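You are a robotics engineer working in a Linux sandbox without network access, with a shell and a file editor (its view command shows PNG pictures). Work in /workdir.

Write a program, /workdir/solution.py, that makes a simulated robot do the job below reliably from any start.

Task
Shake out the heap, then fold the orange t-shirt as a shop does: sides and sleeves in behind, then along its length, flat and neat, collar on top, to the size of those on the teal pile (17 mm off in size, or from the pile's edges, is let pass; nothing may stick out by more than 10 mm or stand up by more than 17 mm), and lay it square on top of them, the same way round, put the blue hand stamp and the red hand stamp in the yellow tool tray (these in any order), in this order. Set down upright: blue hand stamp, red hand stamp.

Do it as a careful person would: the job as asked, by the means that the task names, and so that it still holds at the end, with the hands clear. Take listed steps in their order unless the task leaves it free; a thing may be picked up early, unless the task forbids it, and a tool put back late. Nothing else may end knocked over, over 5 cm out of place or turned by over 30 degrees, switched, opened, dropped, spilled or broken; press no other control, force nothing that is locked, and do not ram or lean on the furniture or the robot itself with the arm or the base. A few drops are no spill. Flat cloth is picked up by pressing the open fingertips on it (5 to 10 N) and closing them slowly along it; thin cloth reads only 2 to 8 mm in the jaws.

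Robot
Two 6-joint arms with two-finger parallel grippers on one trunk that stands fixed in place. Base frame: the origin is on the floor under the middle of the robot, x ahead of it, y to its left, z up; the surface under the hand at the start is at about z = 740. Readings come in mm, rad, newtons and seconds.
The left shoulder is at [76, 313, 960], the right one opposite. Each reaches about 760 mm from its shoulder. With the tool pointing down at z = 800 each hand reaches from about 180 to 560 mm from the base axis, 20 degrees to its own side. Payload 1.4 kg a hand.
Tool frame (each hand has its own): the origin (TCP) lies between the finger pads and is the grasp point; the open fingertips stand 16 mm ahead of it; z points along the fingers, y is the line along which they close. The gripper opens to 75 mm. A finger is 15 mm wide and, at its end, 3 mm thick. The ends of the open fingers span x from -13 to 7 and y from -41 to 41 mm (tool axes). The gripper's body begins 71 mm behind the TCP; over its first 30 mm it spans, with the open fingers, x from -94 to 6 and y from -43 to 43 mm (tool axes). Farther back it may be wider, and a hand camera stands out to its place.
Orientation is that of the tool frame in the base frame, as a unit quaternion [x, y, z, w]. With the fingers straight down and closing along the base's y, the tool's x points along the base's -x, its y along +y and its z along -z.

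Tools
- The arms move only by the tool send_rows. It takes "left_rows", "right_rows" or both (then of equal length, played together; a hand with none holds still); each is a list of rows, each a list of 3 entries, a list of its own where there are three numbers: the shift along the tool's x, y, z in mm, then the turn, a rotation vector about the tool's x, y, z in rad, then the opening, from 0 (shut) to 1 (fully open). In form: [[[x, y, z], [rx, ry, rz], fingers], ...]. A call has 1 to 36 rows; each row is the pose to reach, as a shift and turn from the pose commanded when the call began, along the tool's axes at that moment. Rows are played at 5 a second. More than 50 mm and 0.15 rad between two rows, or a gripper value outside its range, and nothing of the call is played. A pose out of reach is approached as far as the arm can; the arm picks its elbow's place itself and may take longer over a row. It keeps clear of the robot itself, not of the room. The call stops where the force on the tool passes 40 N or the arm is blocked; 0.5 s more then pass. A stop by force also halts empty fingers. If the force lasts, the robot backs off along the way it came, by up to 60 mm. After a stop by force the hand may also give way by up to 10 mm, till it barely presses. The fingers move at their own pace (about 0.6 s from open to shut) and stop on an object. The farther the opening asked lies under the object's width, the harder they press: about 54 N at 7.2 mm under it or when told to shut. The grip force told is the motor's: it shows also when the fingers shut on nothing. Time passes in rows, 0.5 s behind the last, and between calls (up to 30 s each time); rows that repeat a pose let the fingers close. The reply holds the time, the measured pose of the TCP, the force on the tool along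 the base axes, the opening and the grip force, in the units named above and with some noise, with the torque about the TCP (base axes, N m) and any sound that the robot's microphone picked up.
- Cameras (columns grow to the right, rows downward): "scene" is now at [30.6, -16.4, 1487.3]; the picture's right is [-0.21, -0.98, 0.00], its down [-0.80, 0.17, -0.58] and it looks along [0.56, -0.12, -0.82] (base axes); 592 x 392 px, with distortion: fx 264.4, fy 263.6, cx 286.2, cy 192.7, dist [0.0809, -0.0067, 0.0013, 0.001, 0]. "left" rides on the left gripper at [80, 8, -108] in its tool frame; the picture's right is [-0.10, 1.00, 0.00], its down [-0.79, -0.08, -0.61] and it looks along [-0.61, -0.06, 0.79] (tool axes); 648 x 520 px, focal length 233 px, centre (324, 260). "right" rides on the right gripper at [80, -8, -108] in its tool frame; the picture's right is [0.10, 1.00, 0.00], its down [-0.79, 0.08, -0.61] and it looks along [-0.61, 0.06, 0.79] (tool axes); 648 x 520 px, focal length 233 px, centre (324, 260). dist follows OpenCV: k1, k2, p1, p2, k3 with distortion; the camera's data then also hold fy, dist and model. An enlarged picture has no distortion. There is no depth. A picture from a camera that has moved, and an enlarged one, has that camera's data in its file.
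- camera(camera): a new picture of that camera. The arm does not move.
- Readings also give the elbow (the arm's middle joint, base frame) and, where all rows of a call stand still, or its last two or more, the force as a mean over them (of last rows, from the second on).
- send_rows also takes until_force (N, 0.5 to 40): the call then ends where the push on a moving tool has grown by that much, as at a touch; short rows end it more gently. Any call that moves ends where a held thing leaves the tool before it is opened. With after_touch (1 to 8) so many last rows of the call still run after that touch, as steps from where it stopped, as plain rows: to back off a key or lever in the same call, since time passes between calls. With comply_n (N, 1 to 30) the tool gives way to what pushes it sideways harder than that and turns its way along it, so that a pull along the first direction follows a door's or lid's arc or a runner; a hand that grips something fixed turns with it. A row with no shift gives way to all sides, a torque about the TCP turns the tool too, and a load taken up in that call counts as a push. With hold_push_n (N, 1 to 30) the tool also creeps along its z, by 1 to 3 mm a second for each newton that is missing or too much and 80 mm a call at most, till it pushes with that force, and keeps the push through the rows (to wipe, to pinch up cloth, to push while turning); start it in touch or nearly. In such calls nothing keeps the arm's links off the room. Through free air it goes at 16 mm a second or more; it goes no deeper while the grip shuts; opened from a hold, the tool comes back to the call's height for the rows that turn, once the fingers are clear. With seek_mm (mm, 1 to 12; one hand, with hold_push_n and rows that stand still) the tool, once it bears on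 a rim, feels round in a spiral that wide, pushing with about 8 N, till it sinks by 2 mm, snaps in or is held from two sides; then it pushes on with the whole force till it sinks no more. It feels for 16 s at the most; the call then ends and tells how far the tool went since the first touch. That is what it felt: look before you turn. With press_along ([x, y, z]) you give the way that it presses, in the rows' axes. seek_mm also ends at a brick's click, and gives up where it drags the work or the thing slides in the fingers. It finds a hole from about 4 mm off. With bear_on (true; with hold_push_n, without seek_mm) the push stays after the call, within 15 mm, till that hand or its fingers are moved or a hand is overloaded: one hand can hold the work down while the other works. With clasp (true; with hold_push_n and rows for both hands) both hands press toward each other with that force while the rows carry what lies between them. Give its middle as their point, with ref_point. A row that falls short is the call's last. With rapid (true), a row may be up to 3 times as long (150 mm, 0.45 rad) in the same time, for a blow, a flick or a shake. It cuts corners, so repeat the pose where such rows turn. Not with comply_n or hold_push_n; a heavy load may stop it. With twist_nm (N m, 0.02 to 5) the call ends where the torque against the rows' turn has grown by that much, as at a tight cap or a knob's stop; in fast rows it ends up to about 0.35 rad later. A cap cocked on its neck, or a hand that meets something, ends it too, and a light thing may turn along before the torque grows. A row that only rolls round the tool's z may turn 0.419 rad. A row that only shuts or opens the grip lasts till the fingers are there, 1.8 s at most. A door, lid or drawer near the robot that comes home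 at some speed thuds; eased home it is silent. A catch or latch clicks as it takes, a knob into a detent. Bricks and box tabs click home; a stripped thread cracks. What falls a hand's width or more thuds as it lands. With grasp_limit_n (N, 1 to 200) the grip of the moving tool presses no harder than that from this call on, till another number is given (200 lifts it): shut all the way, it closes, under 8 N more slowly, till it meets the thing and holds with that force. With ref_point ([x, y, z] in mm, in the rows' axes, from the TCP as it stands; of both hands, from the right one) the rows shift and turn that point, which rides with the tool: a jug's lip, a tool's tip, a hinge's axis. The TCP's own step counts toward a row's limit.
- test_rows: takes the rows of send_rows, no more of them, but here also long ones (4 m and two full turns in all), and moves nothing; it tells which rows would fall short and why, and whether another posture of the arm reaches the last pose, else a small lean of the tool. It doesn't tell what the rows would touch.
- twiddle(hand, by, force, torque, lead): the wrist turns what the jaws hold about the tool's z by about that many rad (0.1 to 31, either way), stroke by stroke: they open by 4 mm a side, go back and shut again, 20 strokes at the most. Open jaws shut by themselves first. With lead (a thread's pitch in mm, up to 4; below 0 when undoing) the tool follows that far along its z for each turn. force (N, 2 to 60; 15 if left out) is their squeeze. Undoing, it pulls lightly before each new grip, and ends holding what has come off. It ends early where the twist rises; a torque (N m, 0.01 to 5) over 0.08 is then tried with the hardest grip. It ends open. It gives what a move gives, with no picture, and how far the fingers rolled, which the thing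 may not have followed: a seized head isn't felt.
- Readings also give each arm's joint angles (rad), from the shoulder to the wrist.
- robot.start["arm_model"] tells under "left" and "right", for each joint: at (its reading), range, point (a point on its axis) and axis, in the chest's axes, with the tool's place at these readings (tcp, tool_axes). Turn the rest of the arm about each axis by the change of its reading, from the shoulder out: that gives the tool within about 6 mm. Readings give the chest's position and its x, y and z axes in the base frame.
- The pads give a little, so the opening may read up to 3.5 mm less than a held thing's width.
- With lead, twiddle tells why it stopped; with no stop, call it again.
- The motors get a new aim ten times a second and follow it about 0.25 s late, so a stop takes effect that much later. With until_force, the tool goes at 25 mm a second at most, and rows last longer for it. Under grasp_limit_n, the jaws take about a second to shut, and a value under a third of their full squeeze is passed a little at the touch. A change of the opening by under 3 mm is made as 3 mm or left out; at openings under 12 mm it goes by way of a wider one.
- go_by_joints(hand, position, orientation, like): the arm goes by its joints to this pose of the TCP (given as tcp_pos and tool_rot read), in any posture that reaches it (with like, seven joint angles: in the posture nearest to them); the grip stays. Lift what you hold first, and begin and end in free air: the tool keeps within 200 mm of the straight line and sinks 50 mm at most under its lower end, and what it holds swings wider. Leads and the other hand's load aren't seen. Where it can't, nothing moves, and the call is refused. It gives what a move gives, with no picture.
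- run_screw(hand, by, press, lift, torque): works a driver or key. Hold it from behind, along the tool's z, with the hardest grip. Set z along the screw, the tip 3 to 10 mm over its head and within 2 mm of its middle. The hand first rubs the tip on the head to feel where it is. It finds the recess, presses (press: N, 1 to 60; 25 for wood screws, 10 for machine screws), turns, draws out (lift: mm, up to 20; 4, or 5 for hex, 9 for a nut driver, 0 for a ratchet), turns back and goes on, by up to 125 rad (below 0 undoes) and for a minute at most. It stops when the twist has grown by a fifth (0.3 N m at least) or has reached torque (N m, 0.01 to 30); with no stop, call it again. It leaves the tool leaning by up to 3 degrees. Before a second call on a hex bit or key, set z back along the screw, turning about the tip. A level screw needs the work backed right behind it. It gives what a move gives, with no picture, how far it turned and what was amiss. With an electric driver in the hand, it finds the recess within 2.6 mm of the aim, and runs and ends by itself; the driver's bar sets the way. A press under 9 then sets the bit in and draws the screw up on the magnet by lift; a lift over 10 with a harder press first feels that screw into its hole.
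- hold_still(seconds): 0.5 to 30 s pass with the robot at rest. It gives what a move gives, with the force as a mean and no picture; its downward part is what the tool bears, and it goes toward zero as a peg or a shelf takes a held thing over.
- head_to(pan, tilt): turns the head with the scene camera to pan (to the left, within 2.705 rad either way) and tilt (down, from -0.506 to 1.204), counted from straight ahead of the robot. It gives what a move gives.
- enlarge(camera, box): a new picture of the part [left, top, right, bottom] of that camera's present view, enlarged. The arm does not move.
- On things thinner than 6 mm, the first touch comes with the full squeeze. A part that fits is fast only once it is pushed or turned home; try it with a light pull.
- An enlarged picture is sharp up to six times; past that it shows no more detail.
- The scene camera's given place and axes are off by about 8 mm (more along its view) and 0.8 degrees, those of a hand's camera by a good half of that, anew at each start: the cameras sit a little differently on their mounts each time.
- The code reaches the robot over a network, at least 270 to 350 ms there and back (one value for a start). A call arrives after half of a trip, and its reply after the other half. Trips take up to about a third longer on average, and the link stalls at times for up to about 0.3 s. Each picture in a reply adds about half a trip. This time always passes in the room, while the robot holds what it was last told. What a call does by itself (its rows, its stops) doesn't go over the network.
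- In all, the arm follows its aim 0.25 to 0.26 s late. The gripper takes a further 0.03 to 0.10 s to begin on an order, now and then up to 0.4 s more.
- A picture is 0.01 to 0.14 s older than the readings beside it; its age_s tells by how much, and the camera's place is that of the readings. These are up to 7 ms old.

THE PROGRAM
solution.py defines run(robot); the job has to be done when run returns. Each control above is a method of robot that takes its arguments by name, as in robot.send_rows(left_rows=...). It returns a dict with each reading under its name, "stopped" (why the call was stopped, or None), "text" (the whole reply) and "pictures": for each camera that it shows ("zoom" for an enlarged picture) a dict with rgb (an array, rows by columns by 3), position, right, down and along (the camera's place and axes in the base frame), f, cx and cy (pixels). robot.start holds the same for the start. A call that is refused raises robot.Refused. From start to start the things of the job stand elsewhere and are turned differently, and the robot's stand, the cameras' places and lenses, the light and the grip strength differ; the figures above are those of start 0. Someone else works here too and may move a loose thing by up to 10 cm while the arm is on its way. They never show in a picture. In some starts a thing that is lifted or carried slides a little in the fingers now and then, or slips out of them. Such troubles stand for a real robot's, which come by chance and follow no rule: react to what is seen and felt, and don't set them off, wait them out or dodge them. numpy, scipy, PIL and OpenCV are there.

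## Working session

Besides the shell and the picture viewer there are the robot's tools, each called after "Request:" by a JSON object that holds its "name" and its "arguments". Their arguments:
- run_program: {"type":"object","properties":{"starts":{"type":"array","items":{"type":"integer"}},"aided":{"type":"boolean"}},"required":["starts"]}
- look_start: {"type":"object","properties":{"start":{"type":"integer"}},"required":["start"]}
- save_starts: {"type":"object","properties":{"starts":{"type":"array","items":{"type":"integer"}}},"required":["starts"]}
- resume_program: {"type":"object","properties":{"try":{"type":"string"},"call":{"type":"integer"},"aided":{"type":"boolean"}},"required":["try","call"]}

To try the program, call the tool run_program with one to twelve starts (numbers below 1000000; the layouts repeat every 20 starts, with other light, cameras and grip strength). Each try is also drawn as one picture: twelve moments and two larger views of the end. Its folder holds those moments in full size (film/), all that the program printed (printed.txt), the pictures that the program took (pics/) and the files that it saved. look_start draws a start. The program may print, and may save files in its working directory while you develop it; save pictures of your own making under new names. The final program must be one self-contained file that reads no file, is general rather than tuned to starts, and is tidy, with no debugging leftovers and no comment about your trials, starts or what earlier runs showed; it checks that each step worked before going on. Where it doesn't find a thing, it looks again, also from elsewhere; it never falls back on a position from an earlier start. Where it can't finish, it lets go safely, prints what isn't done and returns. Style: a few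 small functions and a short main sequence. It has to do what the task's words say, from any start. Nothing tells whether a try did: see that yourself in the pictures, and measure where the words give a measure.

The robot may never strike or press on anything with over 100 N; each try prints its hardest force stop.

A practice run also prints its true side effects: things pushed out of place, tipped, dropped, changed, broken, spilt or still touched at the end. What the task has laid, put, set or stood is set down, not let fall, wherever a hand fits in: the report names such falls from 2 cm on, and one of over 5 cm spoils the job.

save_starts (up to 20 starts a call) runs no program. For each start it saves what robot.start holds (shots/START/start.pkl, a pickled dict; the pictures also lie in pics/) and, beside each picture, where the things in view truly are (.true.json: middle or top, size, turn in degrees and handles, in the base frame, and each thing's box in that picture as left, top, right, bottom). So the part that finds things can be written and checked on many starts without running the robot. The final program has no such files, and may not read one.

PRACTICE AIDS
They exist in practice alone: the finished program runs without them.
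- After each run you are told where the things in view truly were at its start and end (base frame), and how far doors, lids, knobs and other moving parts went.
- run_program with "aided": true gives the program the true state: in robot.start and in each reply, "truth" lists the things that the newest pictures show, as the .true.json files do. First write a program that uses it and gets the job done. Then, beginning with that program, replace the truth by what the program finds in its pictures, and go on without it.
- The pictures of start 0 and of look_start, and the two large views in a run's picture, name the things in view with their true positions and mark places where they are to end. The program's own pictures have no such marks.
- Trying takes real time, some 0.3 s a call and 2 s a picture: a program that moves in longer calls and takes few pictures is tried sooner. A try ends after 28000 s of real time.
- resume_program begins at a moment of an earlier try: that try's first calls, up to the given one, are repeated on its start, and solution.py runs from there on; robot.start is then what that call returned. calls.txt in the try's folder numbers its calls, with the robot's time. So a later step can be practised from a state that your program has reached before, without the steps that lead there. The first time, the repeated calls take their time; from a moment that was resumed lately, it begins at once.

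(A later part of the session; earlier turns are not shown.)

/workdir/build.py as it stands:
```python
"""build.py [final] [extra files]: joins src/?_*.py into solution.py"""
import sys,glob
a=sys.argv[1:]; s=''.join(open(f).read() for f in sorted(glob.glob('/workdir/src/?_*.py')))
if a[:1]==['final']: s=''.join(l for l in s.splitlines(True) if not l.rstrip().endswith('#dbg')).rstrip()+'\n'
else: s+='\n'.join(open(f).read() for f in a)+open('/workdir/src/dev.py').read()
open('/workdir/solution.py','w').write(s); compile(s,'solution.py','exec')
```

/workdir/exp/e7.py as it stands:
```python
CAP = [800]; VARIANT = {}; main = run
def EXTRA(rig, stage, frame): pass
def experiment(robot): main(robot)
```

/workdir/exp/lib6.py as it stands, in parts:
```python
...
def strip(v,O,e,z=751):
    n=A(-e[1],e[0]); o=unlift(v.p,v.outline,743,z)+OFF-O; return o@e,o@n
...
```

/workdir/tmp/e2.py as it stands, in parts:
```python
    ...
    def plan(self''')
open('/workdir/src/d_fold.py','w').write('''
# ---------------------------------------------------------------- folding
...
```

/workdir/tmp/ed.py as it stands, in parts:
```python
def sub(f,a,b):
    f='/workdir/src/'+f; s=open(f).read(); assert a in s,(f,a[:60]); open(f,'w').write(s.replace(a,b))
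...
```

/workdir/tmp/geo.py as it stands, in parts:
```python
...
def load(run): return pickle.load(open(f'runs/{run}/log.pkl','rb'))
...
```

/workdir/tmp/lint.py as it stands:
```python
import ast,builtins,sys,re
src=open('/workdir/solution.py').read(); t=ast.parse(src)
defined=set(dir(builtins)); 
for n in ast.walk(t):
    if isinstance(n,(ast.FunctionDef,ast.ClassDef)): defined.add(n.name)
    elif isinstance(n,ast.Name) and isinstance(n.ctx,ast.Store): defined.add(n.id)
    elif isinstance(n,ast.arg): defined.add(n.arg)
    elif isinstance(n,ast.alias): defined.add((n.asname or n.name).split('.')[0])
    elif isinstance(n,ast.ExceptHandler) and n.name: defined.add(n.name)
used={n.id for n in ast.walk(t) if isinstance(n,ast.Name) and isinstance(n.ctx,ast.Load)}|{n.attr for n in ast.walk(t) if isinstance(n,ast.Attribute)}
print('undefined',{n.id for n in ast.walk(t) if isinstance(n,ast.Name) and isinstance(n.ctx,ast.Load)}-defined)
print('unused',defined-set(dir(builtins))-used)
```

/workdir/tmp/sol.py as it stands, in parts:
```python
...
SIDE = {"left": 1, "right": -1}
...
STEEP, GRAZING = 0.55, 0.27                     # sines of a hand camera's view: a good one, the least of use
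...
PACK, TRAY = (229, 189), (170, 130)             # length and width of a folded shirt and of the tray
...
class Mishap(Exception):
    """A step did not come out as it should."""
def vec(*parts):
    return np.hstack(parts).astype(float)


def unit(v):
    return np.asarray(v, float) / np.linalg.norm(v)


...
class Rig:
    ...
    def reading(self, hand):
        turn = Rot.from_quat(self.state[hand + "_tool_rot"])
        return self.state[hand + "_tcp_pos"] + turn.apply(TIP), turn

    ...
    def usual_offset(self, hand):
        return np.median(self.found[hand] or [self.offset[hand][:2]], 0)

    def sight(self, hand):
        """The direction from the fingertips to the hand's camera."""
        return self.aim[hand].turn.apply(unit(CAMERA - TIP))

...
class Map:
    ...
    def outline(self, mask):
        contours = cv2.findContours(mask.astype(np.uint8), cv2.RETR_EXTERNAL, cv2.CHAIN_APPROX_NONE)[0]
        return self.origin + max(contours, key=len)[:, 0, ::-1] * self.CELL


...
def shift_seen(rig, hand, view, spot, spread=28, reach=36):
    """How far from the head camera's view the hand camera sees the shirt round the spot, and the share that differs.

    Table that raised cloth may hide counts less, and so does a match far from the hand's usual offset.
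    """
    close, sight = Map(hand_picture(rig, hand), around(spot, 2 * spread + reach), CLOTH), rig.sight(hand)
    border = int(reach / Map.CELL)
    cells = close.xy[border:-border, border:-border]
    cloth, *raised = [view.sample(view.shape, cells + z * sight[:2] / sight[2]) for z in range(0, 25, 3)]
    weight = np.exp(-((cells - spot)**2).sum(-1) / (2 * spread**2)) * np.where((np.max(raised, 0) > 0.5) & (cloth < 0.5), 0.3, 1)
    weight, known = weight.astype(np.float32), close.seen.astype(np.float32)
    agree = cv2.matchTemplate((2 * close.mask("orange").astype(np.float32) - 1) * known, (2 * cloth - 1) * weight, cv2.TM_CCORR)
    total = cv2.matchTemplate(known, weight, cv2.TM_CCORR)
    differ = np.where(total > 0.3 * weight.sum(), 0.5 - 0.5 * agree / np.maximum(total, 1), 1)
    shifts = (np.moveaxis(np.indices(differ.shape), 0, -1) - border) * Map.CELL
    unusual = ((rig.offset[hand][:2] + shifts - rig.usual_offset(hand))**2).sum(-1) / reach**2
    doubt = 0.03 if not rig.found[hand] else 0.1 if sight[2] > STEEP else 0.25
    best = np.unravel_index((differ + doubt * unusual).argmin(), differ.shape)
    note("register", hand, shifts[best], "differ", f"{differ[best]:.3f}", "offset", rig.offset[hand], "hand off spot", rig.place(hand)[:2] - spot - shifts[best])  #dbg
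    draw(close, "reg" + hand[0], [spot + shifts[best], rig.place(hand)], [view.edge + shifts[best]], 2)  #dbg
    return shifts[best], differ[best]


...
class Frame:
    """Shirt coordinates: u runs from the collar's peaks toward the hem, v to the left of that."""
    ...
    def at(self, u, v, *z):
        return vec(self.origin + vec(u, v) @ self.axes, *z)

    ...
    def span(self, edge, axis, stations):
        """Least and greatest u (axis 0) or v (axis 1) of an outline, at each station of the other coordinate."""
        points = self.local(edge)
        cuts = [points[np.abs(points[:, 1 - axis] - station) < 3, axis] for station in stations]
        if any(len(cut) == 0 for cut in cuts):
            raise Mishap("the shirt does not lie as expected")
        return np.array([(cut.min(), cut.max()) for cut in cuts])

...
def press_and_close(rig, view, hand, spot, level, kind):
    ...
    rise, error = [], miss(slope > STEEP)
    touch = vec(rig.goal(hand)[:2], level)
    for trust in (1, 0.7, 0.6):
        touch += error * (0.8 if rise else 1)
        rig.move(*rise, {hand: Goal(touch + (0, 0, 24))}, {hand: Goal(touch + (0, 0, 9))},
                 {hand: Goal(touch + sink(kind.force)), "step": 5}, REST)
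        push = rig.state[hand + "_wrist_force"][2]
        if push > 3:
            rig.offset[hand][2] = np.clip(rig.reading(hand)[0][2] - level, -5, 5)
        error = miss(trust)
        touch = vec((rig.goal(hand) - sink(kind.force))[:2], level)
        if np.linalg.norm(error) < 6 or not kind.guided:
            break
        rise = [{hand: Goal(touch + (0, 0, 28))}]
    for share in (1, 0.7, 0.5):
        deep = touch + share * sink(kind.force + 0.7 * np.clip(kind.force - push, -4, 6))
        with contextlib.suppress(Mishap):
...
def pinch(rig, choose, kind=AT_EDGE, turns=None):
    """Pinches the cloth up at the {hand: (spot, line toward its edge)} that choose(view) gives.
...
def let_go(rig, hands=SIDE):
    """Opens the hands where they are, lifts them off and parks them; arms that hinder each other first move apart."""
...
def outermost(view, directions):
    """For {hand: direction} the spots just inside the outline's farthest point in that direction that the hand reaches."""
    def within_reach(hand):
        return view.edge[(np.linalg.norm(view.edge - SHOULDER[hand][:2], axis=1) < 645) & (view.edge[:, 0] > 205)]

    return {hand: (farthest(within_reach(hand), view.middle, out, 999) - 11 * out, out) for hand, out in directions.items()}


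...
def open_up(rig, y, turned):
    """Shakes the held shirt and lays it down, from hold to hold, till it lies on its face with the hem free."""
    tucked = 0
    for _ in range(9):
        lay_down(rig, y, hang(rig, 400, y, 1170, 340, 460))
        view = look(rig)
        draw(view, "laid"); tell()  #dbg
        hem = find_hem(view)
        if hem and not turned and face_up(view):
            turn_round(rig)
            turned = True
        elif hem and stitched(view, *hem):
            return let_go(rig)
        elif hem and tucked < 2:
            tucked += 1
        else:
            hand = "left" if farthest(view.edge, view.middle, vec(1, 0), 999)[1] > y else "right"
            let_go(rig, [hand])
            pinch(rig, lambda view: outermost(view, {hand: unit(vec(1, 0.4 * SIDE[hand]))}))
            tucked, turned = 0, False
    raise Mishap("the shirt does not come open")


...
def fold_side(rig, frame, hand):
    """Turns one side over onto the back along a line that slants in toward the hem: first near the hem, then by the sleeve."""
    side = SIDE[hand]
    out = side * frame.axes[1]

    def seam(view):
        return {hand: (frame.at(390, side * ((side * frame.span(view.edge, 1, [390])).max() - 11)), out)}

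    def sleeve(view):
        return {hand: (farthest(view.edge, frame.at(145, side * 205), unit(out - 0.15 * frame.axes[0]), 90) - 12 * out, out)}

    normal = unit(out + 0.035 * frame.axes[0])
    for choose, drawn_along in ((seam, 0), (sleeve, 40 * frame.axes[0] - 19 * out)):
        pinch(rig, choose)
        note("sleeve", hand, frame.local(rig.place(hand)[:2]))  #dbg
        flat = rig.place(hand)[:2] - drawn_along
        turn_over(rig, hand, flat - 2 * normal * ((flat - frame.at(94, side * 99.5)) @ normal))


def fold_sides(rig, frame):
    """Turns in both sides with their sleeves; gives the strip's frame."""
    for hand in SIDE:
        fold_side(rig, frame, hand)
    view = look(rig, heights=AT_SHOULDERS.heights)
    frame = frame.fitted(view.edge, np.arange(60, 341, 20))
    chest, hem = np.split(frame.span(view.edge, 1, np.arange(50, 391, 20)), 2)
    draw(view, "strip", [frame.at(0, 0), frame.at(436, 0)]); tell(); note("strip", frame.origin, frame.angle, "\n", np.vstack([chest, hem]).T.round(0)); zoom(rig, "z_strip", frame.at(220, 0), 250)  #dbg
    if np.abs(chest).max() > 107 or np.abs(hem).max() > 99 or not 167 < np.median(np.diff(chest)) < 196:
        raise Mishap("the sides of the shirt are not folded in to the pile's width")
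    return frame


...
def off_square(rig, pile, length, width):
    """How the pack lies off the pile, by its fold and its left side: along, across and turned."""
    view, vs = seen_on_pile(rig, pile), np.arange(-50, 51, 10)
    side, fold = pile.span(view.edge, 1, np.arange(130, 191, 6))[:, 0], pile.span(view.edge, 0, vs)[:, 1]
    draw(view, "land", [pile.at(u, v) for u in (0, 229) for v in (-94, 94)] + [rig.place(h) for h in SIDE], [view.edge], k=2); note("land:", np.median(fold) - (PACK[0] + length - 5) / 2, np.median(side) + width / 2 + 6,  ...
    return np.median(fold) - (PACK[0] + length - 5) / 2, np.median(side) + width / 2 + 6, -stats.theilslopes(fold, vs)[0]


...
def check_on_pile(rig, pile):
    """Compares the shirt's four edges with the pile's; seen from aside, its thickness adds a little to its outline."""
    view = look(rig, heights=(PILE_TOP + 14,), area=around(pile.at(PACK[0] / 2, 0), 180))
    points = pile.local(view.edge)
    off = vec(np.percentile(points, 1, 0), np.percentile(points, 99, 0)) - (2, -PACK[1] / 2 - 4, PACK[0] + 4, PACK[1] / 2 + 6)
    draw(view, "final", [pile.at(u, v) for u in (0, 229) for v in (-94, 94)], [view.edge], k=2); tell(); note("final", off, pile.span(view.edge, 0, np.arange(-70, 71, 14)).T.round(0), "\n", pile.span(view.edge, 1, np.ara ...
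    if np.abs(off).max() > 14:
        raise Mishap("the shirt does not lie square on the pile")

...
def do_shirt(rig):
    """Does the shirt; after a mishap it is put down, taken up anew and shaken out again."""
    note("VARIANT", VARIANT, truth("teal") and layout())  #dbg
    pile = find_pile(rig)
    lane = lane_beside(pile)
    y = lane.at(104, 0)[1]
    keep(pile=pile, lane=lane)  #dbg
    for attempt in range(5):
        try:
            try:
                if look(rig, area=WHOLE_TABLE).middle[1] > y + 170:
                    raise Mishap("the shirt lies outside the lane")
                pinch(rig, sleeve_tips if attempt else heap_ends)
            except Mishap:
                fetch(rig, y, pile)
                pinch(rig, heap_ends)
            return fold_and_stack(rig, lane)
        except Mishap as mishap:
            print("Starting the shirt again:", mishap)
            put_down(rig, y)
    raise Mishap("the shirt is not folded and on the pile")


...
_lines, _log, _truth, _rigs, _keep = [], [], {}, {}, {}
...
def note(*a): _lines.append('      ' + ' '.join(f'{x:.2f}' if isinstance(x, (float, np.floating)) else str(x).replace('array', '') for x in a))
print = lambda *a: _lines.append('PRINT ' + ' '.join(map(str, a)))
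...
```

```bash
cd /workdir; for d in runs/063_start* runs/064_start*; do grep -A2 -E "^\s+strip " $d/log.txt | head -3 | tail -2 | tr -d '[].' | awk -v n=${d:5} 'NR==1{for(i=1;i<=NF;i++)a[i]=$i} NR==2{s=n; cm=0; hm=0; for(i=1;i<=NF;i++){w=$i-a[i]; if(i%3==2)s=s" "w; m=($i>-a[i]?$i:-a[i]); if(i<=9){if(m>cm)cm=m}else{if(m>hm)hm=m}} print s, "| chest", cm, "hem", hm}'; done
```

```text
063_start82 179 172 173 173 169 158 | chest 94 hem 87
063_start83 169 170 167 163 162 154 | chest 87 hem 84
063_start84 187 182 183 179 172 161 | chest 96 hem 91
063_start86 179 164 161 162 163 161 | chest 93 hem 83
063_start87 180 178 173 168 163 163 | chest 93 hem 86
063_start89 191 181 177 175 174 172 | chest 98 hem 89
063_start90 184 176 172 168 161 155 | chest 99 hem 85
063_start92 186 179 173 170 165 153 | chest 93 hem 87
063_start95 186 175 171 171 162 152 | chest 93 hem 87
063_start96 186 185 184 179 173 163 | chest 97 hem 90
063_start99 174 170 165 164 161 157 | chest 89 hem 82
064_start200 181 180 182 179 169 158 | chest 91 hem 91
064_start201 171 169 163 166 163 155 | chest 87 hem 84
064_start204 180 175 179 177 173 161 | chest 97 hem 90
064_start205 192 182 178 182 181 175 | chest 104 hem 92
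064_start208 184 176 176 175 171 162 | chest 92 hem 88
064_start211 188 177 175 178 173 165 | chest 104 hem 90
064_start213 197 183 174 180 174 165 | chest 105 hem 91
064_start214 186 174 176 180 179 174 | chest 96 hem 91
064_start216 169 169 168 169 168 170 | chest 90 hem 87
064_start218 186 173 172 172 168 159 | chest 102 hem 86
064_start219 187 184 175 178 173 165 | chest 96 hem 92
```

```bash
cd /workdir; cat > tmp/k15.py <<'EOF'
import sys,re,glob,numpy as np
for d in sorted(glob.glob('runs/064_start*')):
    out=[]
    for l in open(d+'/log.txt'):
        m=re.search(r'pinched (\w)\w+ miss \[.*?\] z ([\d.]+) gap ([\d.]+) offset \[(.*?)\] view ([\d.-]+)',l)
        if m:
            o=np.array(m[4].split(),float); out.append(f"{m[1]}{float(m[2]):.0f}{o[2]:+.0f}"+('g' if float(m[5])<0.55 else ''))
    print(d[-3:],' '.join(out[:16]))
EOF
python3 tmp/k15.py
```

```text
200 l752-3g r748+2 l751-4g r744+0 l748-1 r752-2 l750-4g l746-1 r749-0g r749-0g r746-1 l746-3g r746+2g l753+0 r753+4g
201 l752+0g r743+0 l751-1g r746+4 l749-1 r752-3 l750-1 l745-1 r753+2g r746-3 l748-1g r748+0g l753-0 r752+4g l796+5 l750-1
204 l755+5g r748+3 l751+5g r745-0 l753+4 r748-2 l751+3 l746+0 r750-3g r747-2 l752+5g r745+0g l761+5g r754-1
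205 l749+3g r746+0 l754+1g r746+3 l746-0 r749-2 l751-1 l745-1 r751+5g r747-2 l748+1g r751+2g l754+1 r755-1
208 l750-1g r748-0 l749-2g r745+2 l746-1 r748-2 l750-2g l744-1 r749+2g r747-2 l747-1g r747+4g l753+0 r755+2g r757+3g
211 l749+1g r749-2 l749-1g r745-2 l748+0 r749-3 l749-1 l745-1 r750+5g r748-3 l747-0g l748+0g r749+5g l752+1 r756+5g
213 l755+5g r746-0 l749+4g r746+2 l749+2 r746-2 l747+2 l746-1 r749+0g r749-2 l750+5g r747+1g l754+2 r752-0
214 l768+5g l754+5g l756+5g l754+5g l755+5g l758+5g r747+0 l754+5g l756+5g r746+1 l755+4 r746-2 l746+4g r748+2 l746+2 r748-2
216 l750+5g r749+3 l749+4g r748-1 l753+1 r749-2 l748+2 l745-1 r753-2g r747-2 l747+4g l748+4g r748-0g l751+0 r754-1
217 l755+5g l754+5g l757+5g l755+5g l760+5g r748-1 l747+5g l748+2 l745+2 l749+5g l753+1 l748+5g l747+2 l748+5g l749+2 l746-3
218 l752+5g l763+5g r747+1 l751+0 r753-2 l750+1 l745+0 r752-1g r745-2 l746+5g r747+0g l750+3 r754-0
219 l753+5g r748+0 l758+5g r752+1 l759+5g l758+5g r752-1 l765+5g l753+5g l746-2 r748-2 l751+5 l746-1 r750+0g r746-2 l753+5g
```

```bash
cd /workdir; cp -r src src_064; cat > tmp/edit65.py <<'EOF'
import sys; sys.path.insert(0,'tmp')
from ed import sub
sub('src/a_core.py','return np.median(self.found[hand] or [self.offset[hand][:2]], 0)','return np.median(self.found[hand] or [(0, 0)], 0)')
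sub('src/b_see.py','doubt = 0.03 if not rig.found[hand] else 0.1 if sight[2] > STEEP else 0.25','doubt = 0.25 if sight[2] < STEEP else 0.1 if rig.found[hand] else 0.03')
sub('src/c_shake.py','np.clip(rig.reading(hand)[0][2] - level, -5, 5)','np.clip(rig.reading(hand)[0][2] - level, -5, 9)')
sub('src/c_shake.py','''    """Shakes the held shirt and lays it down, from hold to hold, till it lies on its face with the hem free."""
    tucked = 0
    for _ in range(9):''','''    """Shakes the held shirt and lays it down, from hold to hold, till it lies on its face with the hem free.

    The nearer hand takes the farthest tip each time; where that is the same hand time and again, both take a new hold.
    """
    tucked, changed = 0, []
    for _ in range(12):''')
sub('src/c_shake.py','''            let_go(rig, [hand])
            pinch(rig, lambda view: outermost(view, {hand: unit(vec(1, 0.4 * SIDE[hand]))}))
            tucked, turned = 0, False''','''            if changed[-2:] == [hand, hand]:
                let_go(rig)
                pinch(rig, sleeve_tips)
                changed = []
            else:
                let_go(rig, [hand])
                pinch(rig, lambda view: outermost(view, {hand: unit(vec(1, 0.4 * SIDE[hand]))}))
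                changed.append(hand)
            tucked, turned = 0, False''')
sub('src/d_fold.py','frame.at(94, side * 99.5)','frame.at(94, side * 100.5)')
sub('src/d_fold.py','np.abs(chest).max() > 107 or np.abs(hem).max() > 99 or not 167 < np.median(np.diff(chest)) < 196','np.abs(chest).max() > 108 or np.abs(hem).max() > 100 or not 167 < np.median(np.diff(chest)) < 197')
s=open('src/d_fold.py').read().replace('np.median(side) + width / 2 + 6','np.median(side) + width / 2 + 8'); open('src/d_fold.py','w').write(s)
sub('src/d_fold.py','''"""Compares the shirt's four edges with the pile's; seen from aside, its thickness adds a little to its outline."""''','''"""Compares the shirt's edges and corners with the pile's; seen from aside, its thickness adds a little to its outline."""''')
sub('src/d_fold.py','''    if np.abs(off).max() > 14:
        raise Mishap("the shirt does not lie square on the pile")''','''    short = [((vec(u, side * PACK[1] / 2) - points) @ unit(vec(end, side))).min() - rounded
             for u, end, rounded in ((0, -1, 12), (PACK[0], 1, 0)) for side in (1, -1)]
    left, right = np.median(pile.span(view.edge, 1, np.arange(50, 191, 10)), 0)
    fold = np.median(pile.span(view.edge, 0, np.arange(-60, 61, 10))[:, 1])
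    note("short", np.round(short), "out", left - points[:, 1].min(), points[:, 1].max() - right, points[:, 0].max() - fold)  #dbg
    if np.abs(off).max() > 14 or max(short) > 17.5:
        raise Mishap("the shirt does not lie square on the pile")
    if max(left - points[:, 1].min(), points[:, 1].max() - right) > 12.5 or points[:, 0].max() - fold > 8:
        raise Mishap("something sticks out of the folded shirt")''')
sub('src/f_main.py','for attempt in range(5):','for attempt in range(8):')
EOF
python3 tmp/edit65.py && python3 build.py exp/e7.py && cp solution.py tmp/sol.py && cat > tmp/k16.py <<'EOF'
import sys,re,glob,pickle,os; sys.path.insert(0,'tmp')
import sol
from sol import *
from builtins import print
class Fake(Rig):
    def __init__(s): pass
    def call(s,name,**k): return s.reply
sol.draw=lambda *a,**k:None; sol.zoom=lambda *a,**k:None
for run in sys.argv[1:]:
  for d in sorted(glob.glob(f'runs/{run}_start*')):
    fs=sorted(glob.glob(d+'/*_z_final.png'))
    if not fs: continue
    L=pickle.load(open(d+'/log.pkl','rb')); S=pickle.load(open(d+'/rig.pkl','rb'))
    keys=sorted(k for k in S if k!='scene'); rig=Fake(); vars(rig).update(pickle.loads(S[keys[-1]])[0]); rig.scene=S['scene']
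    K=[k for k in (pickle.loads(S[k])[1] for k in keys) if 'hem' in k][0]; pile=Frame(*K['pile'])
    rig.reply=L[int(os.path.basename(fs[0])[:3])][1]
    try: check_on_pile(rig,pile); r='ok'
    except Mishap as m: r=str(m)
    print(d[5:],sol._lines[-1].strip(),r)
EOF
python3 tmp/k16.py 063 064; python3 build.py final; python3 tmp/lint.py; wc -l solution.py; grep -n -E "dbg|VARIANT|note\(|draw\(|keep\(|open\(" solution.py
```

```text
undefined set()
unused {'run', '_', '__init__'}
1254 solution.pyTraceback (most recent call last):
  File "/workdir/tmp/edit65.py", line 3, in <module>
    sub('src/a_core.py','return np.median(self.found[hand] or [self.offset[hand][:2]], 0)','return np.median(self.found[hand] or [(0, 0)], 0)')
    ~~~^^^^^^^^^^^^^^^^^^^^^^^^^^^^^^^^^^^^^^^^^^^^^^^^^^^^^^^^^^^^^^^^^^^^^^^^^^^^^^^^^^^^^^^^^^^^^^^^^^^^^^^^^^^^^^^^^^^^^^^^^^^^^^^^^^^^^^^^
  File "/workdir/tmp/ed.py", line 2, in sub
    f='/workdir/src/'+f; s=open(f).read(); assert a in s,(f,a[:60]); open(f,'w').write(s.replace(a,b))
                           ~~~~^^^
FileNotFoundError: [Errno 2] No such file or directory: '/workdir/src/src/a_core.py'
python3.13: can't open file '/workdir/tmp/k16.py': [Errno 2] No such file or directory
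```

```bash
cd /workdir; sed -i "s/^sub('src\//sub('/" tmp/edit65.py; python3 tmp/edit65.py && python3 build.py exp/e7.py && cp solution.py tmp/sol.py; cat > tmp/k16.py <<'EOF'
import sys,re,glob,pickle,os; sys.path.insert(0,'tmp')
import sol
from sol import *
from builtins import print
class Fake(Rig):
    def __init__(s): pass
    def call(s,name,**k): return s.reply
sol.draw=lambda *a,**k:None; sol.zoom=lambda *a,**k:None
for run in sys.argv[1:]:
  for d in sorted(glob.glob(f'runs/{run}_start*')):
    fs=sorted(glob.glob(d+'/*_z_final.png'))
    if not fs: continue
    L=pickle.load(open(d+'/log.pkl','rb')); S=pickle.load(open(d+'/rig.pkl','rb'))
    keys=sorted(k for k in S if k!='scene'); rig=Fake(); vars(rig).update(pickle.loads(S[keys[-1]])[0]); rig.scene=S['scene']
    K=[k for k in (pickle.loads(S[k])[1] for k in keys) if 'hem' in k][0]; pile=Frame(*K['pile'])
    rig.reply=L[int(os.path.basename(fs[0])[:3])][1]
    try: check_on_pile(rig,pile); r='ok'
    except Mishap as m: r=str(m)
    print(d[5:],sol._lines[-1].strip(),r)
EOF
python3 tmp/k16.py 063 064; python3 build.py final; python3 tmp/lint.py; wc -l solution.py; grep -n -E "dbg|VARIANT|note\(|draw\(|keep\(|open\(" solution.py
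```

```text
063_start87 short [4. 3. 5. 6.] out 2.24 3.19 0.74 ok
063_start89 short [ 0. 11. 10.  7.] out 4.74 4.15 1.66 ok
063_start90 short [ 9.  4.  3. 10.] out 10.73 2.32 0.87 ok
063_start92 short [ 8.  1. 11. 10.] out 4.91 3.71 1.24 ok
063_start95 short [ 7. 19.  2. -0.] out 6.98 7.27 1.61 the shirt does not lie square on the pile
064_start200 short [ 9.  7. -2.  6.] out 2.83 7.36 0.22 ok
064_start201 short [10. 16.  1. 11.] out 1.59 4.94 1.21 the shirt does not lie square on the pile
064_start204 short [-1. 17.  0.  6.] out 3.58 5.92 0.94 ok
064_start205 short [-8.  8. -2.  8.] out 2.71 2.94 1.77 ok
064_start208 short [-2. 14.  0. 14.] out 1.19 5.69 0.87 ok
064_start211 short [16.  1. 18.  4.] out 4.19 3.69 7.61 the shirt does not lie square on the pile
064_start213 short [-3.  5.  8.  2.] out 7.78 6.43 0.52 ok
064_start216 short [ 4. -1.  6.  5.] out 3.25 6.61 1.98 ok
064_start218 short [-11.  -1.   5.  10.] out 4.58 6.48 1.41 ok
064_start219 short [-0. 11.  2. 10.] out 1.84 11.91 0.82 ok
undefined set()
unused {'_', '__init__', 'run'}
1269 solution.py
```

Request:
{"name": "run_program", "arguments": {"starts": [300,301,302,303,304,311,314,315,317,319]}}

```text
start 300: the program ran to its end; ended at 418 s after 181 calls; force stops 0; side effects: none; picture: runs/065_start300/film.png
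truly, at the start (base frame, mm): orange t-shirt middle [316.0, -252.0, 772.0], its own corners (two of the hem, then the upper outer ends) [[320.0, -331.0, 741.0], [311.0, -259.0, 741.0], [414.0, -203.0, 741.0], [239.0, -307.0, 741.0]], the middle of its top edge [338.0, -168.0, 745.0], 20% lying open; blue hand stamp middle [534.0, 236.0, 771.0], turned -99.0 degrees; tray top [601.0, 341.0, 753.0], turned -99.0 degrees; red hand stamp middle [623.0, 223.0, 771.0], turned -99.0 degrees; folded teal t-shirt middle [311.0, 330.0, 780.0], turned -91.0 degrees; folded teal t-shirt middle [305.0, 336.0, 759.0], turned -93.0 degrees; shirt pile ware board middle [308.0, 333.0, 744.0], turned -92.0 degrees
truly, at the end (base frame, mm): orange t-shirt middle [292.0, 321.0, 803.0], its own corners (two of the hem, then the upper outer ends) [[346.0, 328.0, 799.0], [346.0, 304.0, 796.0], [326.0, 290.0, 801.0], [309.0, 292.0, 814.0]], the middle of its top edge [397.0, 324.0, 792.0], 26% lying open; blue hand stamp middle [558.0, 343.0, 775.0], turned -93.0 degrees; tray top [602.0, 340.0, 753.0], turned -98.0 degrees; red hand stamp middle [620.0, 338.0, 775.0], turned -90.0 degrees; folded teal t-shirt middle [311.0, 330.0, 780.0], turned -91.0 degrees; folded teal t-shirt middle [305.0, 335.0, 759.0], turned -93.0 degrees; shirt pile ware board middle [308.0, 333.0, 744.0], turned -92.0 degrees; yellow tool tray middle [602.0, 340.0, 764.0], turned -98.0 degrees; class ware board middle [598.0, 307.0, 744.0], turned -98.0 degrees

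start 301: the program ran to its end; ended at 489 s after 206 calls; force stops 0; side effects: none; picture: runs/065_start301/film.png
truly, at the start (base frame, mm): orange t-shirt middle [316.0, -252.0, 772.0], its own corners (two of the hem, then the upper outer ends) [[320.0, -331.0, 741.0], [311.0, -259.0, 741.0], [414.0, -203.0, 741.0], [239.0, -307.0, 741.0]], the middle of its top edge [338.0, -168.0, 745.0], 20% lying open; blue hand stamp middle [525.0, 250.0, 771.0], turned -90.0 degrees; tray top [575.0, 363.0, 753.0], turned -90.0 degrees; red hand stamp middle [615.0, 250.0, 771.0], turned -90.0 degrees; folded teal t-shirt middle [318.0, 314.0, 780.0], turned -88.0 degrees; folded teal t-shirt middle [311.0, 320.0, 759.0], turned -91.0 degrees; shirt pile ware board middle [315.0, 317.0, 744.0], turned -89.0 degrees; yellow tool tray middle [575.0, 363.0, 764.0], turned -90.0 degrees; class ware board middle [575.0, 330.0, 744.0], turned -90.0 degrees
truly, at the end (base frame, mm): orange t-shirt middle [305.0, 314.0, 802.0], its own corners (two of the hem, then the upper outer ends) [[367.0, 339.0, 799.0], [361.0, 288.0, 798.0], [367.0, 272.0, 799.0], [321.0, 285.0, 809.0]], the middle of its top edge [418.0, 341.0, 792.0], 30% lying open; blue hand stamp middle [534.0, 360.0, 775.0], turned -76.0 degrees; tray top [575.0, 363.0, 753.0], turned -90.0 degrees; red hand stamp middle [593.0, 362.0, 775.0], turned -77.0 degrees; folded teal t-shirt middle [318.0, 314.0, 780.0], turned -88.0 degrees; folded teal t-shirt middle [311.0, 320.0, 759.0], turned -91.0 degrees; shirt pile ware board middle [315.0, 317.0, 744.0], turned -89.0 degrees; yellow tool tray middle [575.0, 363.0, 764.0], turned -90.0 degrees; class ware board middle [575.0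, 330.0, 744.0], turned -90.0 degrees

start 302: the program ran to its end; ended at 1085 s after 427 calls; force stops 0; side effects: none; picture: runs/065_start302/film.png
truly, at the start (base frame, mm): orange t-shirt middle [316.0, -252.0, 772.0], its own corners (two of the hem, then the upper outer ends) [[320.0, -331.0, 741.0], [311.0, -259.0, 741.0], [414.0, -203.0, 741.0], [239.0, -307.0, 741.0]], the middle of its top edge [338.0, -168.0, 745.0], 20% lying open; blue hand stamp middle [523.0, 226.0, 771.0], turned -94.0 degrees; tray top [580.0, 335.0, 753.0], turned -94.0 degrees; red hand stamp middle [613.0, 220.0, 771.0], turned -94.0 degrees; folded teal t-shirt middle [323.0, 344.0, 780.0], turned -95.0 degrees; folded teal t-shirt middle [317.0, 351.0, 759.0], turned -97.0 degrees; shirt pile ware board middle [320.0, 348.0, 744.0], turned -96.0 degrees
truly, at the end (base frame, mm): orange t-shirt middle [311.0, 342.0, 802.0], its own corners (two of the hem, then the upper outer ends) [[373.0, 357.0, 800.0], [353.0, 330.0, 797.0], [379.0, 329.0, 796.0], [352.0, 309.0, 813.0]], the middle of its top edge [425.0, 345.0, 792.0], 29% lying open; blue hand stamp middle [534.0, 338.0, 775.0], turned -80.0 degrees; tray top [580.0, 335.0, 753.0], turned -94.0 degrees; red hand stamp middle [600.0, 335.0, 775.0], turned -80.0 degrees; folded teal t-shirt middle [322.0, 343.0, 780.0], turned -95.0 degrees; folded teal t-shirt middle [317.0, 350.0, 759.0], turned -97.0 degrees; shirt pile ware board middle [320.0, 348.0, 744.0], turned -96.0 degrees; yellow tool tray middle [580.0, 335.0, 764.0], turned -94.0 degrees; class ware board middle [578.0, 302.0, 744.0], turned -94.0 degrees
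Starting the shirt again: the shirt does not lie square on the pile

start 303: the program ran to its end; ended at 467 s after 202 calls; force stops 0; side effects: none; picture: runs/065_start303/film.png
truly, at the start (base frame, mm): orange t-shirt middle [316.0, -252.0, 772.0], its own corners (two of the hem, then the upper outer ends) [[320.0, -331.0, 741.0], [311.0, -259.0, 741.0], [414.0, -203.0, 741.0], [239.0, -307.0, 741.0]], the middle of its top edge [338.0, -168.0, 745.0], 20% lying open; blue hand stamp middle [531.0, 246.0, 771.0], turned -89.0 degrees; tray top [580.0, 360.0, 753.0], turned -89.0 degrees; red hand stamp middle [621.0, 247.0, 771.0], turned -89.0 degrees; folded teal t-shirt middle [325.0, 346.0, 780.0], turned -94.0 degrees; folded teal t-shirt middle [320.0, 352.0, 759.0], turned -97.0 degrees; shirt pile ware board middle [323.0, 349.0, 744.0], turned -95.0 degrees; yellow tool tray middle [580.0, 360.0, 764.0], turned -89.0 degrees
truly, at the end (base frame, mm): orange t-shirt middle [315.0, 351.0, 802.0], its own corners (two of the hem, then the upper outer ends) [[373.0, 369.0, 799.0], [367.0, 336.0, 800.0], [353.0, 322.0, 800.0], [344.0, 333.0, 810.0]], the middle of its top edge [429.0, 346.0, 792.0], 30% lying open; blue hand stamp middle [550.0, 358.0, 775.0], turned -76.0 degrees; tray top [580.0, 359.0, 753.0], turned -89.0 degrees; red hand stamp middle [605.0, 358.0, 775.0], turned -74.0 degrees; folded teal t-shirt middle [326.0, 344.0, 780.0], turned -95.0 degrees; folded teal t-shirt middle [320.0, 351.0, 759.0], turned -97.0 degrees; shirt pile ware board middle [323.0, 349.0, 744.0], turned -95.0 degrees; yellow tool tray middle [580.0, 359.0, 764.0], turned -89.0 degrees; class ware board middle [580.0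, 326.0, 744.0], turned -89.0 degrees

start 304: the program ran to its end; ended at 3576 s after 1438 calls; force stops 0; side effects: none; picture: runs/065_start304/film.png
truly, at the start (base frame, mm): orange t-shirt middle [316.0, -252.0, 772.0], its own corners (two of the hem, then the upper outer ends) [[320.0, -331.0, 741.0], [311.0, -259.0, 741.0], [414.0, -203.0, 741.0], [239.0, -307.0, 741.0]], the middle of its top edge [338.0, -168.0, 745.0], 20% lying open; blue hand stamp middle [533.0, 258.0, 771.0], turned -105.0 degrees; tray top [610.0, 355.0, 753.0], turned -105.0 degrees; red hand stamp middle [620.0, 235.0, 771.0], turned -105.0 degrees; folded teal t-shirt middle [316.0, 239.0, 780.0], turned -86.0 degrees; folded teal t-shirt middle [310.0, 244.0, 759.0], turned -89.0 degrees; shirt pile ware board middle [313.0, 242.0, 744.0], turned -87.0 degrees
truly, at the end (base frame, mm): orange t-shirt middle [490.0, -152.0, 749.0], its own corners (two of the hem, then the upper outer ends) [[683.0, -54.0, 752.0], [714.0, -242.0, 742.0], [360.0, -234.0, 756.0], [423.0, -214.0, 750.0]], the middle of its top edge [322.0, -225.0, 744.0], 56% lying open; blue hand stamp middle [580.0, 359.0, 775.0], turned -93.0 degrees; tray top [610.0, 354.0, 753.0], turned -105.0 degrees; red hand stamp middle [635.0, 342.0, 775.0], turned -94.0 degrees; folded teal t-shirt middle [316.0, 239.0, 780.0], turned -86.0 degrees; folded teal t-shirt middle [310.0, 244.0, 759.0], turned -89.0 degrees; shirt pile ware board middle [313.0, 242.0, 744.0], turned -87.0 degrees; yellow tool tray middle [610.0, 354.0, 764.0], turned -105.0 degrees; class ware board middle [602.0, 322.0, 744.0], turned -105.0 degrees
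Starting the shirt again: the sides of the shirt are not folded in to the pile's width
Starting the shirt again: the sides of the shirt are not folded in to the pile's width
Starting the shirt again: the sides of the shirt are not folded in to the pile's width
Starting the shirt again: the sides of the shirt are not folded in to the pile's width
Starting the shirt again: the sides of the shirt are not folded in to the pile's width
Starting the shirt again: the sides of the shirt are not folded in to the pile's width
Starting the shirt again: the sides of the shirt are not folded in to the pile's width
Starting the shirt again: the sides of the shirt are not folded in to the pile's width
Not done: the shirt is not folded and on the pile

start 311: the program ran to its end; ended at 504 s after 215 calls; force stops 0; side effects: none; picture: runs/065_start311/film.png
truly, at the start (base frame, mm): orange t-shirt middle [316.0, -252.0, 772.0], its own corners (two of the hem, then the upper outer ends) [[320.0, -331.0, 741.0], [311.0, -259.0, 741.0], [414.0, -203.0, 741.0], [239.0, -307.0, 741.0]], the middle of its top edge [338.0, -168.0, 745.0], 20% lying open; blue hand stamp middle [532.0, 234.0, 771.0], turned -89.0 degrees; tray top [580.0, 348.0, 753.0], turned -89.0 degrees; red hand stamp middle [622.0, 236.0, 771.0], turned -89.0 degrees; folded teal t-shirt middle [311.0, 311.0, 780.0], turned -87.0 degrees; folded teal t-shirt middle [304.0, 316.0, 759.0], turned -90.0 degrees; shirt pile ware board middle [308.0, 314.0, 744.0], turned -88.0 degrees
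truly, at the end (base frame, mm): orange t-shirt middle [298.0, 313.0, 802.0], its own corners (two of the hem, then the upper outer ends) [[347.0, 317.0, 799.0], [345.0, 292.0, 798.0], [360.0, 335.0, 796.0], [347.0, 289.0, 804.0]], the middle of its top edge [411.0, 324.0, 792.0], 30% lying open; blue hand stamp middle [535.0, 344.0, 775.0], turned -77.0 degrees; tray top [581.0, 347.0, 753.0], turned -88.0 degrees; red hand stamp middle [602.0, 347.0, 775.0], turned -78.0 degrees; folded teal t-shirt middle [311.0, 310.0, 780.0], turned -87.0 degrees; folded teal t-shirt middle [305.0, 315.0, 759.0], turned -90.0 degrees; shirt pile ware board middle [308.0, 314.0, 744.0], turned -88.0 degrees; yellow tool tray middle [581.0, 347.0, 764.0], turned -88.0 degrees; class ware board middle [582.0, 314.0, 744.0], turned -88.0 degrees

start 314: the program ran to its end; ended at 450 s after 189 calls; force stops 0; side effects: none; picture: runs/065_start314/film.png
truly, at the start (base frame, mm): orange t-shirt middle [316.0, -252.0, 772.0], its own corners (two of the hem, then the upper outer ends) [[320.0, -331.0, 741.0], [311.0, -259.0, 741.0], [414.0, -203.0, 741.0], [239.0, -307.0, 741.0]], the middle of its top edge [338.0, -168.0, 745.0], 20% lying open; blue hand stamp middle [528.0, 251.0, 771.0], turned -92.0 degrees; tray top [582.0, 362.0, 753.0], turned -92.0 degrees; red hand stamp middle [618.0, 248.0, 771.0], turned -92.0 degrees; folded teal t-shirt middle [326.0, 373.0, 780.0], turned -86.0 degrees; folded teal t-shirt middle [319.0, 378.0, 759.0], turned -88.0 degrees; shirt pile ware board middle [323.0, 376.0, 744.0], turned -87.0 degrees; yellow tool tray middle [582.0, 362.0, 764.0], turned -92.0 degrees; class ware board middle [581.0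, 329.0, 744.0], turned -92.0 degrees
truly, at the end (base frame, mm): orange t-shirt middle [318.0, 368.0, 802.0], its own corners (two of the hem, then the upper outer ends) [[378.0, 390.0, 800.0], [379.0, 340.0, 798.0], [397.0, 357.0, 795.0], [347.0, 366.0, 795.0]], the middle of its top edge [432.0, 386.0, 792.0], 31% lying open; blue hand stamp middle [551.0, 361.0, 775.0], turned -79.0 degrees; tray top [582.0, 362.0, 753.0], turned -92.0 degrees; red hand stamp middle [605.0, 361.0, 775.0], turned -80.0 degrees; folded teal t-shirt middle [326.0, 372.0, 780.0], turned -86.0 degrees; folded teal t-shirt middle [319.0, 377.0, 759.0], turned -89.0 degrees; shirt pile ware board middle [323.0, 376.0, 744.0], turned -87.0 degrees; yellow tool tray middle [582.0, 362.0, 764.0], turned -92.0 degrees; class ware board middle [581.0, 329.0, 744.0], turned -92.0 degrees

start 315: the program ran to its end; ended at 359 s after 161 calls; force stops 0; side effects: none; picture: runs/065_start315/film.png
truly, at the start (base frame, mm): orange t-shirt middle [334.0, -258.0, 772.0], its own corners (two of the hem, then the upper outer ends) [[330.0, -179.0, 741.0], [338.0, -251.0, 741.0], [236.0, -307.0, 741.0], [411.0, -203.0, 741.0]], the middle of its top edge [312.0, -342.0, 745.0], 21% lying open; blue hand stamp middle [531.0, 266.0, 771.0], turned -112.0 degrees; tray top [621.0, 351.0, 753.0], turned -112.0 degrees; red hand stamp middle [614.0, 232.0, 771.0], turned -112.0 degrees; folded teal t-shirt middle [328.0, 289.0, 780.0], turned -88.0 degrees; folded teal t-shirt middle [322.0, 294.0, 759.0], turned -91.0 degrees; shirt pile ware board middle [325.0, 292.0, 744.0], turned -89.0 degrees
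truly, at the end (base frame, mm): orange t-shirt middle [312.0, 290.0, 804.0], its own corners (two of the hem, then the upper outer ends) [[362.0, 306.0, 799.0], [345.0, 228.0, 805.0], [346.0, 299.0, 799.0], [321.0, 254.0, 809.0]], the middle of its top edge [411.0, 292.0, 794.0], 26% lying open; blue hand stamp middle [585.0, 363.0, 775.0], turned -102.0 degrees; tray top [620.0, 351.0, 753.0], turned -112.0 degrees; red hand stamp middle [643.0, 340.0, 775.0], turned -99.0 degrees; folded teal t-shirt middle [328.0, 289.0, 780.0], turned -88.0 degrees; folded teal t-shirt middle [322.0, 294.0, 759.0], turned -91.0 degrees; shirt pile ware board middle [325.0, 292.0, 744.0], turned -89.0 degrees; yellow tool tray middle [620.0, 351.0, 764.0], turned -112.0 degrees; class ware board middle [608.0, 321.0, 744.0], turned -112.0 degrees

start 317: the program ran to its end; ended at 534 s after 223 calls; force stops 0; side effects: none; picture: runs/065_start317/film.png
truly, at the start (base frame, mm): orange t-shirt middle [316.0, -252.0, 772.0], its own corners (two of the hem, then the upper outer ends) [[320.0, -331.0, 741.0], [311.0, -259.0, 741.0], [414.0, -203.0, 741.0], [239.0, -307.0, 741.0]], the middle of its top edge [338.0, -168.0, 745.0], 20% lying open; blue hand stamp middle [525.0, 250.0, 771.0], turned -90.0 degrees; tray top [575.0, 363.0, 753.0], turned -90.0 degrees; red hand stamp middle [615.0, 250.0, 771.0], turned -90.0 degrees; folded teal t-shirt middle [334.0, 369.0, 780.0], turned -87.0 degrees; folded teal t-shirt middle [327.0, 375.0, 759.0], turned -89.0 degrees; shirt pile ware board middle [331.0, 372.0, 744.0], turned -88.0 degrees; class ware board middle [575.0, 330.0, 744.0], turned -90.0 degrees; yellow tool tray middle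 [575.0, 363.0, 764.0], turned -90.0 degrees
truly, at the end (base frame, mm): orange t-shirt middle [316.0, 368.0, 804.0], its own corners (two of the hem, then the upper outer ends) [[376.0, 404.0, 800.0], [357.0, 351.0, 802.0], [365.0, 359.0, 796.0], [359.0, 398.0, 805.0]], the middle of its top edge [421.0, 398.0, 792.0], 28% lying open; blue hand stamp middle [541.0, 367.0, 775.0], turned -76.0 degrees; tray top [575.0, 362.0, 753.0], turned -90.0 degrees; red hand stamp middle [603.0, 369.0, 775.0], turned -76.0 degrees; folded teal t-shirt middle [334.0, 368.0, 780.0], turned -87.0 degrees; folded teal t-shirt middle [327.0, 373.0, 759.0], turned -90.0 degrees; shirt pile ware board middle [331.0, 372.0, 744.0], turned -88.0 degrees; yellow tool tray middle [575.0, 362.0, 764.0], turned -90.0 degrees; class ware board middle [575.0, 329.0, 744.0], turned -90.0 degrees
Starting the stamp again: the hand does not get round the red stamp

start 319: the program ran to its end; ended at 433 s after 210 calls; force stops 0; side effects: none; picture: runs/065_start319/film.png
truly, at the start (base frame, mm): orange t-shirt middle [334.0, -258.0, 772.0], its own corners (two of the hem, then the upper outer ends) [[330.0, -179.0, 741.0], [339.0, -251.0, 741.0], [236.0, -307.0, 741.0], [411.0, -203.0, 741.0]], the middle of its top edge [312.0, -342.0, 745.0], 21% lying open; blue hand stamp middle [532.0, 224.0, 771.0], turned -95.0 degrees; tray top [591.0, 332.0, 753.0], turned -95.0 degrees; red hand stamp middle [622.0, 216.0, 771.0], turned -95.0 degrees; folded teal t-shirt middle [319.0, 343.0, 780.0], turned -96.0 degrees; folded teal t-shirt middle [313.0, 349.0, 759.0], turned -99.0 degrees; shirt pile ware board middle [316.0, 346.0, 744.0], turned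 -98.0 degrees; yellow tool tray middle [591.0, 332.0, 764.0], turned -95.0 degrees
truly, at the end (base frame, mm): orange t-shirt middle [312.0, 343.0, 802.0], its own corners (two of the hem, then the upper outer ends) [[388.0, 377.0, 799.0], [353.0, 331.0, 801.0], [346.0, 252.0, 803.0], [354.0, 304.0, 800.0]], the middle of its top edge [432.0, 352.0, 792.0], 29% lying open; blue hand stamp middle [568.0, 330.0, 775.0], turned -82.0 degrees; tray top [591.0, 332.0, 753.0], turned -95.0 degrees; red hand stamp middle [624.0, 329.0, 775.0], turned -83.0 degrees; folded teal t-shirt middle [319.0, 337.0, 780.0], turned -98.0 degrees; folded teal t-shirt middle [313.0, 344.0, 759.0], turned -101.0 degrees; shirt pile ware board middle [316.0, 346.0, 744.0], turned -98.0 degrees; yellow tool tray middle [591.0, 332.0, 764.0], turned -95.0 degrees; class ware board middle [588.0, 299.0, 744.0], turned -95.0 degrees
Starting the stamp again: the hand does not get round the red stamp
```

```bash
cd /workdir; cp solution.py tmp/final_065.py; cp -r src src_065; for d in runs/065_start*; do echo $d $(stat -c %y $d/pics/000_scene.png | cut -c12-19) $(stat -c %y $d/film.png | cut -c12-19) $(ls $d/pics/*zoom.png | wc -l); done; ls runs/065_start304 runs/065_start304/film; head -c 600 runs/065_start304/pics/011_zoom.json; echo; sed -n 1,12p runs/065_start304/calls.txt | cut -c1-150; cat tmp/sheet.py
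```

```text
runs/065_start300 00:00:00 00:00:00 33
runs/065_start301 00:00:00 00:00:00 33
runs/065_start302 00:00:00 00:00:00 67
runs/065_start303 00:00:00 00:00:00 33
runs/065_start304 00:00:00 00:00:00 182
runs/065_start311 00:00:00 00:00:00 35
runs/065_start314 00:00:00 00:00:00 33
runs/065_start315 00:00:00 00:00:00 29
runs/065_start317 00:00:00 00:00:00 36
runs/065_start319 00:00:00 00:00:00 35
runs/065_start304:
calls.txt
film
film.png
pics
printed.txt
solution.py

runs/065_start304/film:
00_0s.png
01_75s.png
02_169s.png
03_345s.png
04_665s.png
05_921s.png
06_1267s.png
07_1733s.png
08_2367s.png
09_2763s.png
10_3226s.png
11_3576s.png
{"position": [25.7, -0.0, 1480.3], "right": [0.0001, -1.0, 0.0], "down": [-0.8672, -0.0001, -0.4979], "along": [0.4979, 0.0001, -0.8672], "f": 376.2, "cx": 355.4, "cy": 205.6, "age_s": 0.024}
1 3.1 s send_rows
2 3.5 s camera
3 4.1 s camera
4 7.5 s send_rows
5 8.9 s head_to
6 9.2 s camera
7 9.8 s enlarge
8 10.3 s enlarge
9 10.9 s enlarge
10 11.4 s enlarge
11 12.0 s enlarge
12 17.9 s send_rows
import sys, cv2, numpy as np, glob
def sheet(files,out,cols=3,w=592,labels=None):
    ims=[]
    for i,f in enumerate(files):
        im=cv2.imread(f) if isinstance(f,str) else f
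        im=cv2.resize(im,(w,int(im.shape[0]*w/im.shape[1])),interpolation=cv2.INTER_AREA if im.shape[1]>w else cv2.INTER_CUBIC)
        lab=labels[i] if labels else (f.replace('runs/','').replace('/pics','').replace('.png','') if isinstance(f,str) else str(i))
        cv2.putText(im,lab,(4,14),0,0.45,(0,0,0),3); cv2.putText(im,lab,(4,14),0,0.45,(0,255,255),1)
        ims.append(im)
    rows=[]
    for r in range(0,len(ims),cols):
        row=ims[r:r+cols]; H=max(i.shape[0] for i in row)
        row=[np.vstack([i,np.zeros((H-i.shape[0],w,3),np.uint8)]) for i in row]
        row+=[np.zeros((H,w,3),np.uint8)]*(cols-len(row))
        rows.append(np.hstack(row))
    cv2.imwrite(out,np.vstack(rows))
if __name__=='__main__':
    sheet(sys.argv[3:],'tmp/s.png',int(sys.argv[1]),int(sys.argv[2]))
```

```bash
cd /workdir; cat > tmp/f1.py <<'EOF'
"""top-down views of the end state from the program's own pictures, with the true pile drawn in"""
import sys,glob,json,importlib.util,numpy as np,cv2
sp=importlib.util.spec_from_file_location('fin','tmp/final_065.py'); fin=importlib.util.module_from_spec(sp); sp.loader.exec_module(fin)
def load(f):
    p={k:np.array(v) if isinstance(v,list) else v for k,v in json.load(open(f[:-3]+'json')).items()}; p['rgb']=cv2.imread(f)[...,::-1].copy(); return p
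piles={300:(311,330,-91),301:(318,314,-88),302:(322,343,-95),303:(326,344,-95),311:(311,310,-87),314:(326,372,-86),315:(328,289,-88),317:(334,368,-87),319:(319,337,-98)}
if __name__=='__main__':
  for s in piles:
    fs=sorted(glob.glob(f'runs/065_start{s}/pics/*_zoom.png'),key=lambda f:int(f.split('/')[-1].split('_')[0]))
    print(s,[(f.split('/')[-1][:-9],round(load(f)['f']),cv2.imread(f).shape[:2]) for f in fs[-16:]])
EOF
python3 tmp/f1.py | cut -c1-420 | head -3
python3 tmp/sheet.py 4 400 $(ls runs/065_start304/film/*.png)
```

```text
300 [('147', 569, (393, 592)), ('148', 577, (393, 592)), ('161', 800, (393, 592)), ('165', 800, (393, 592)), ('167', 800, (393, 592)), ('175', 800, (393, 592)), ('176', 569, (393, 592)), ('177', 569, (393, 592)), ('179', 569, (393, 592)), ('196', 569, (393, 592)), ('197', 569, (393, 592)), ('198', 569, (393, 592)), ('199', 569, (393, 592)), ('200', 569, (393, 592)), ('217', 569, (393, 592)), ('218', 569, (393, 592))]
301 [('166', 568, (393, 592)), ('167', 578, (393, 592)), ('179', 808, (393, 592)), ('181', 808, (393, 592)), ('183', 808, (393, 592)), ('191', 808, (393, 592)), ('192', 568, (393, 592)), ('193', 568, (393, 592)), ('194', 568, (393, 592)), ('217', 568, (393, 592)), ('218', 568, (393, 592)), ('219', 568, (393, 592)), ('220', 568, (393, 592)), ('221', 568, (393, 592)), ('243', 568, (393, 592)), ('244', 568, (393, 592))]
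302 [('411', 578, (393, 592)), ('416', 568, (393, 592)), ('417', 578, (393, 592)), ('427', 820, (393, 592)), ('429', 820, (393, 592)), ('437', 820, (393, 592)), ('438', 568, (393, 592)), ('439', 568, (393, 592)), ('440', 568, (393, 592)), ('459', 568, (393, 592)), ('460', 568, (393, 592)), ('461', 568, (393, 592)), ('462', 568, (393, 592)), ('463', 568, (393, 592)), ('479', 568, (393, 592)), ('480', 568, (393, 592))]
```

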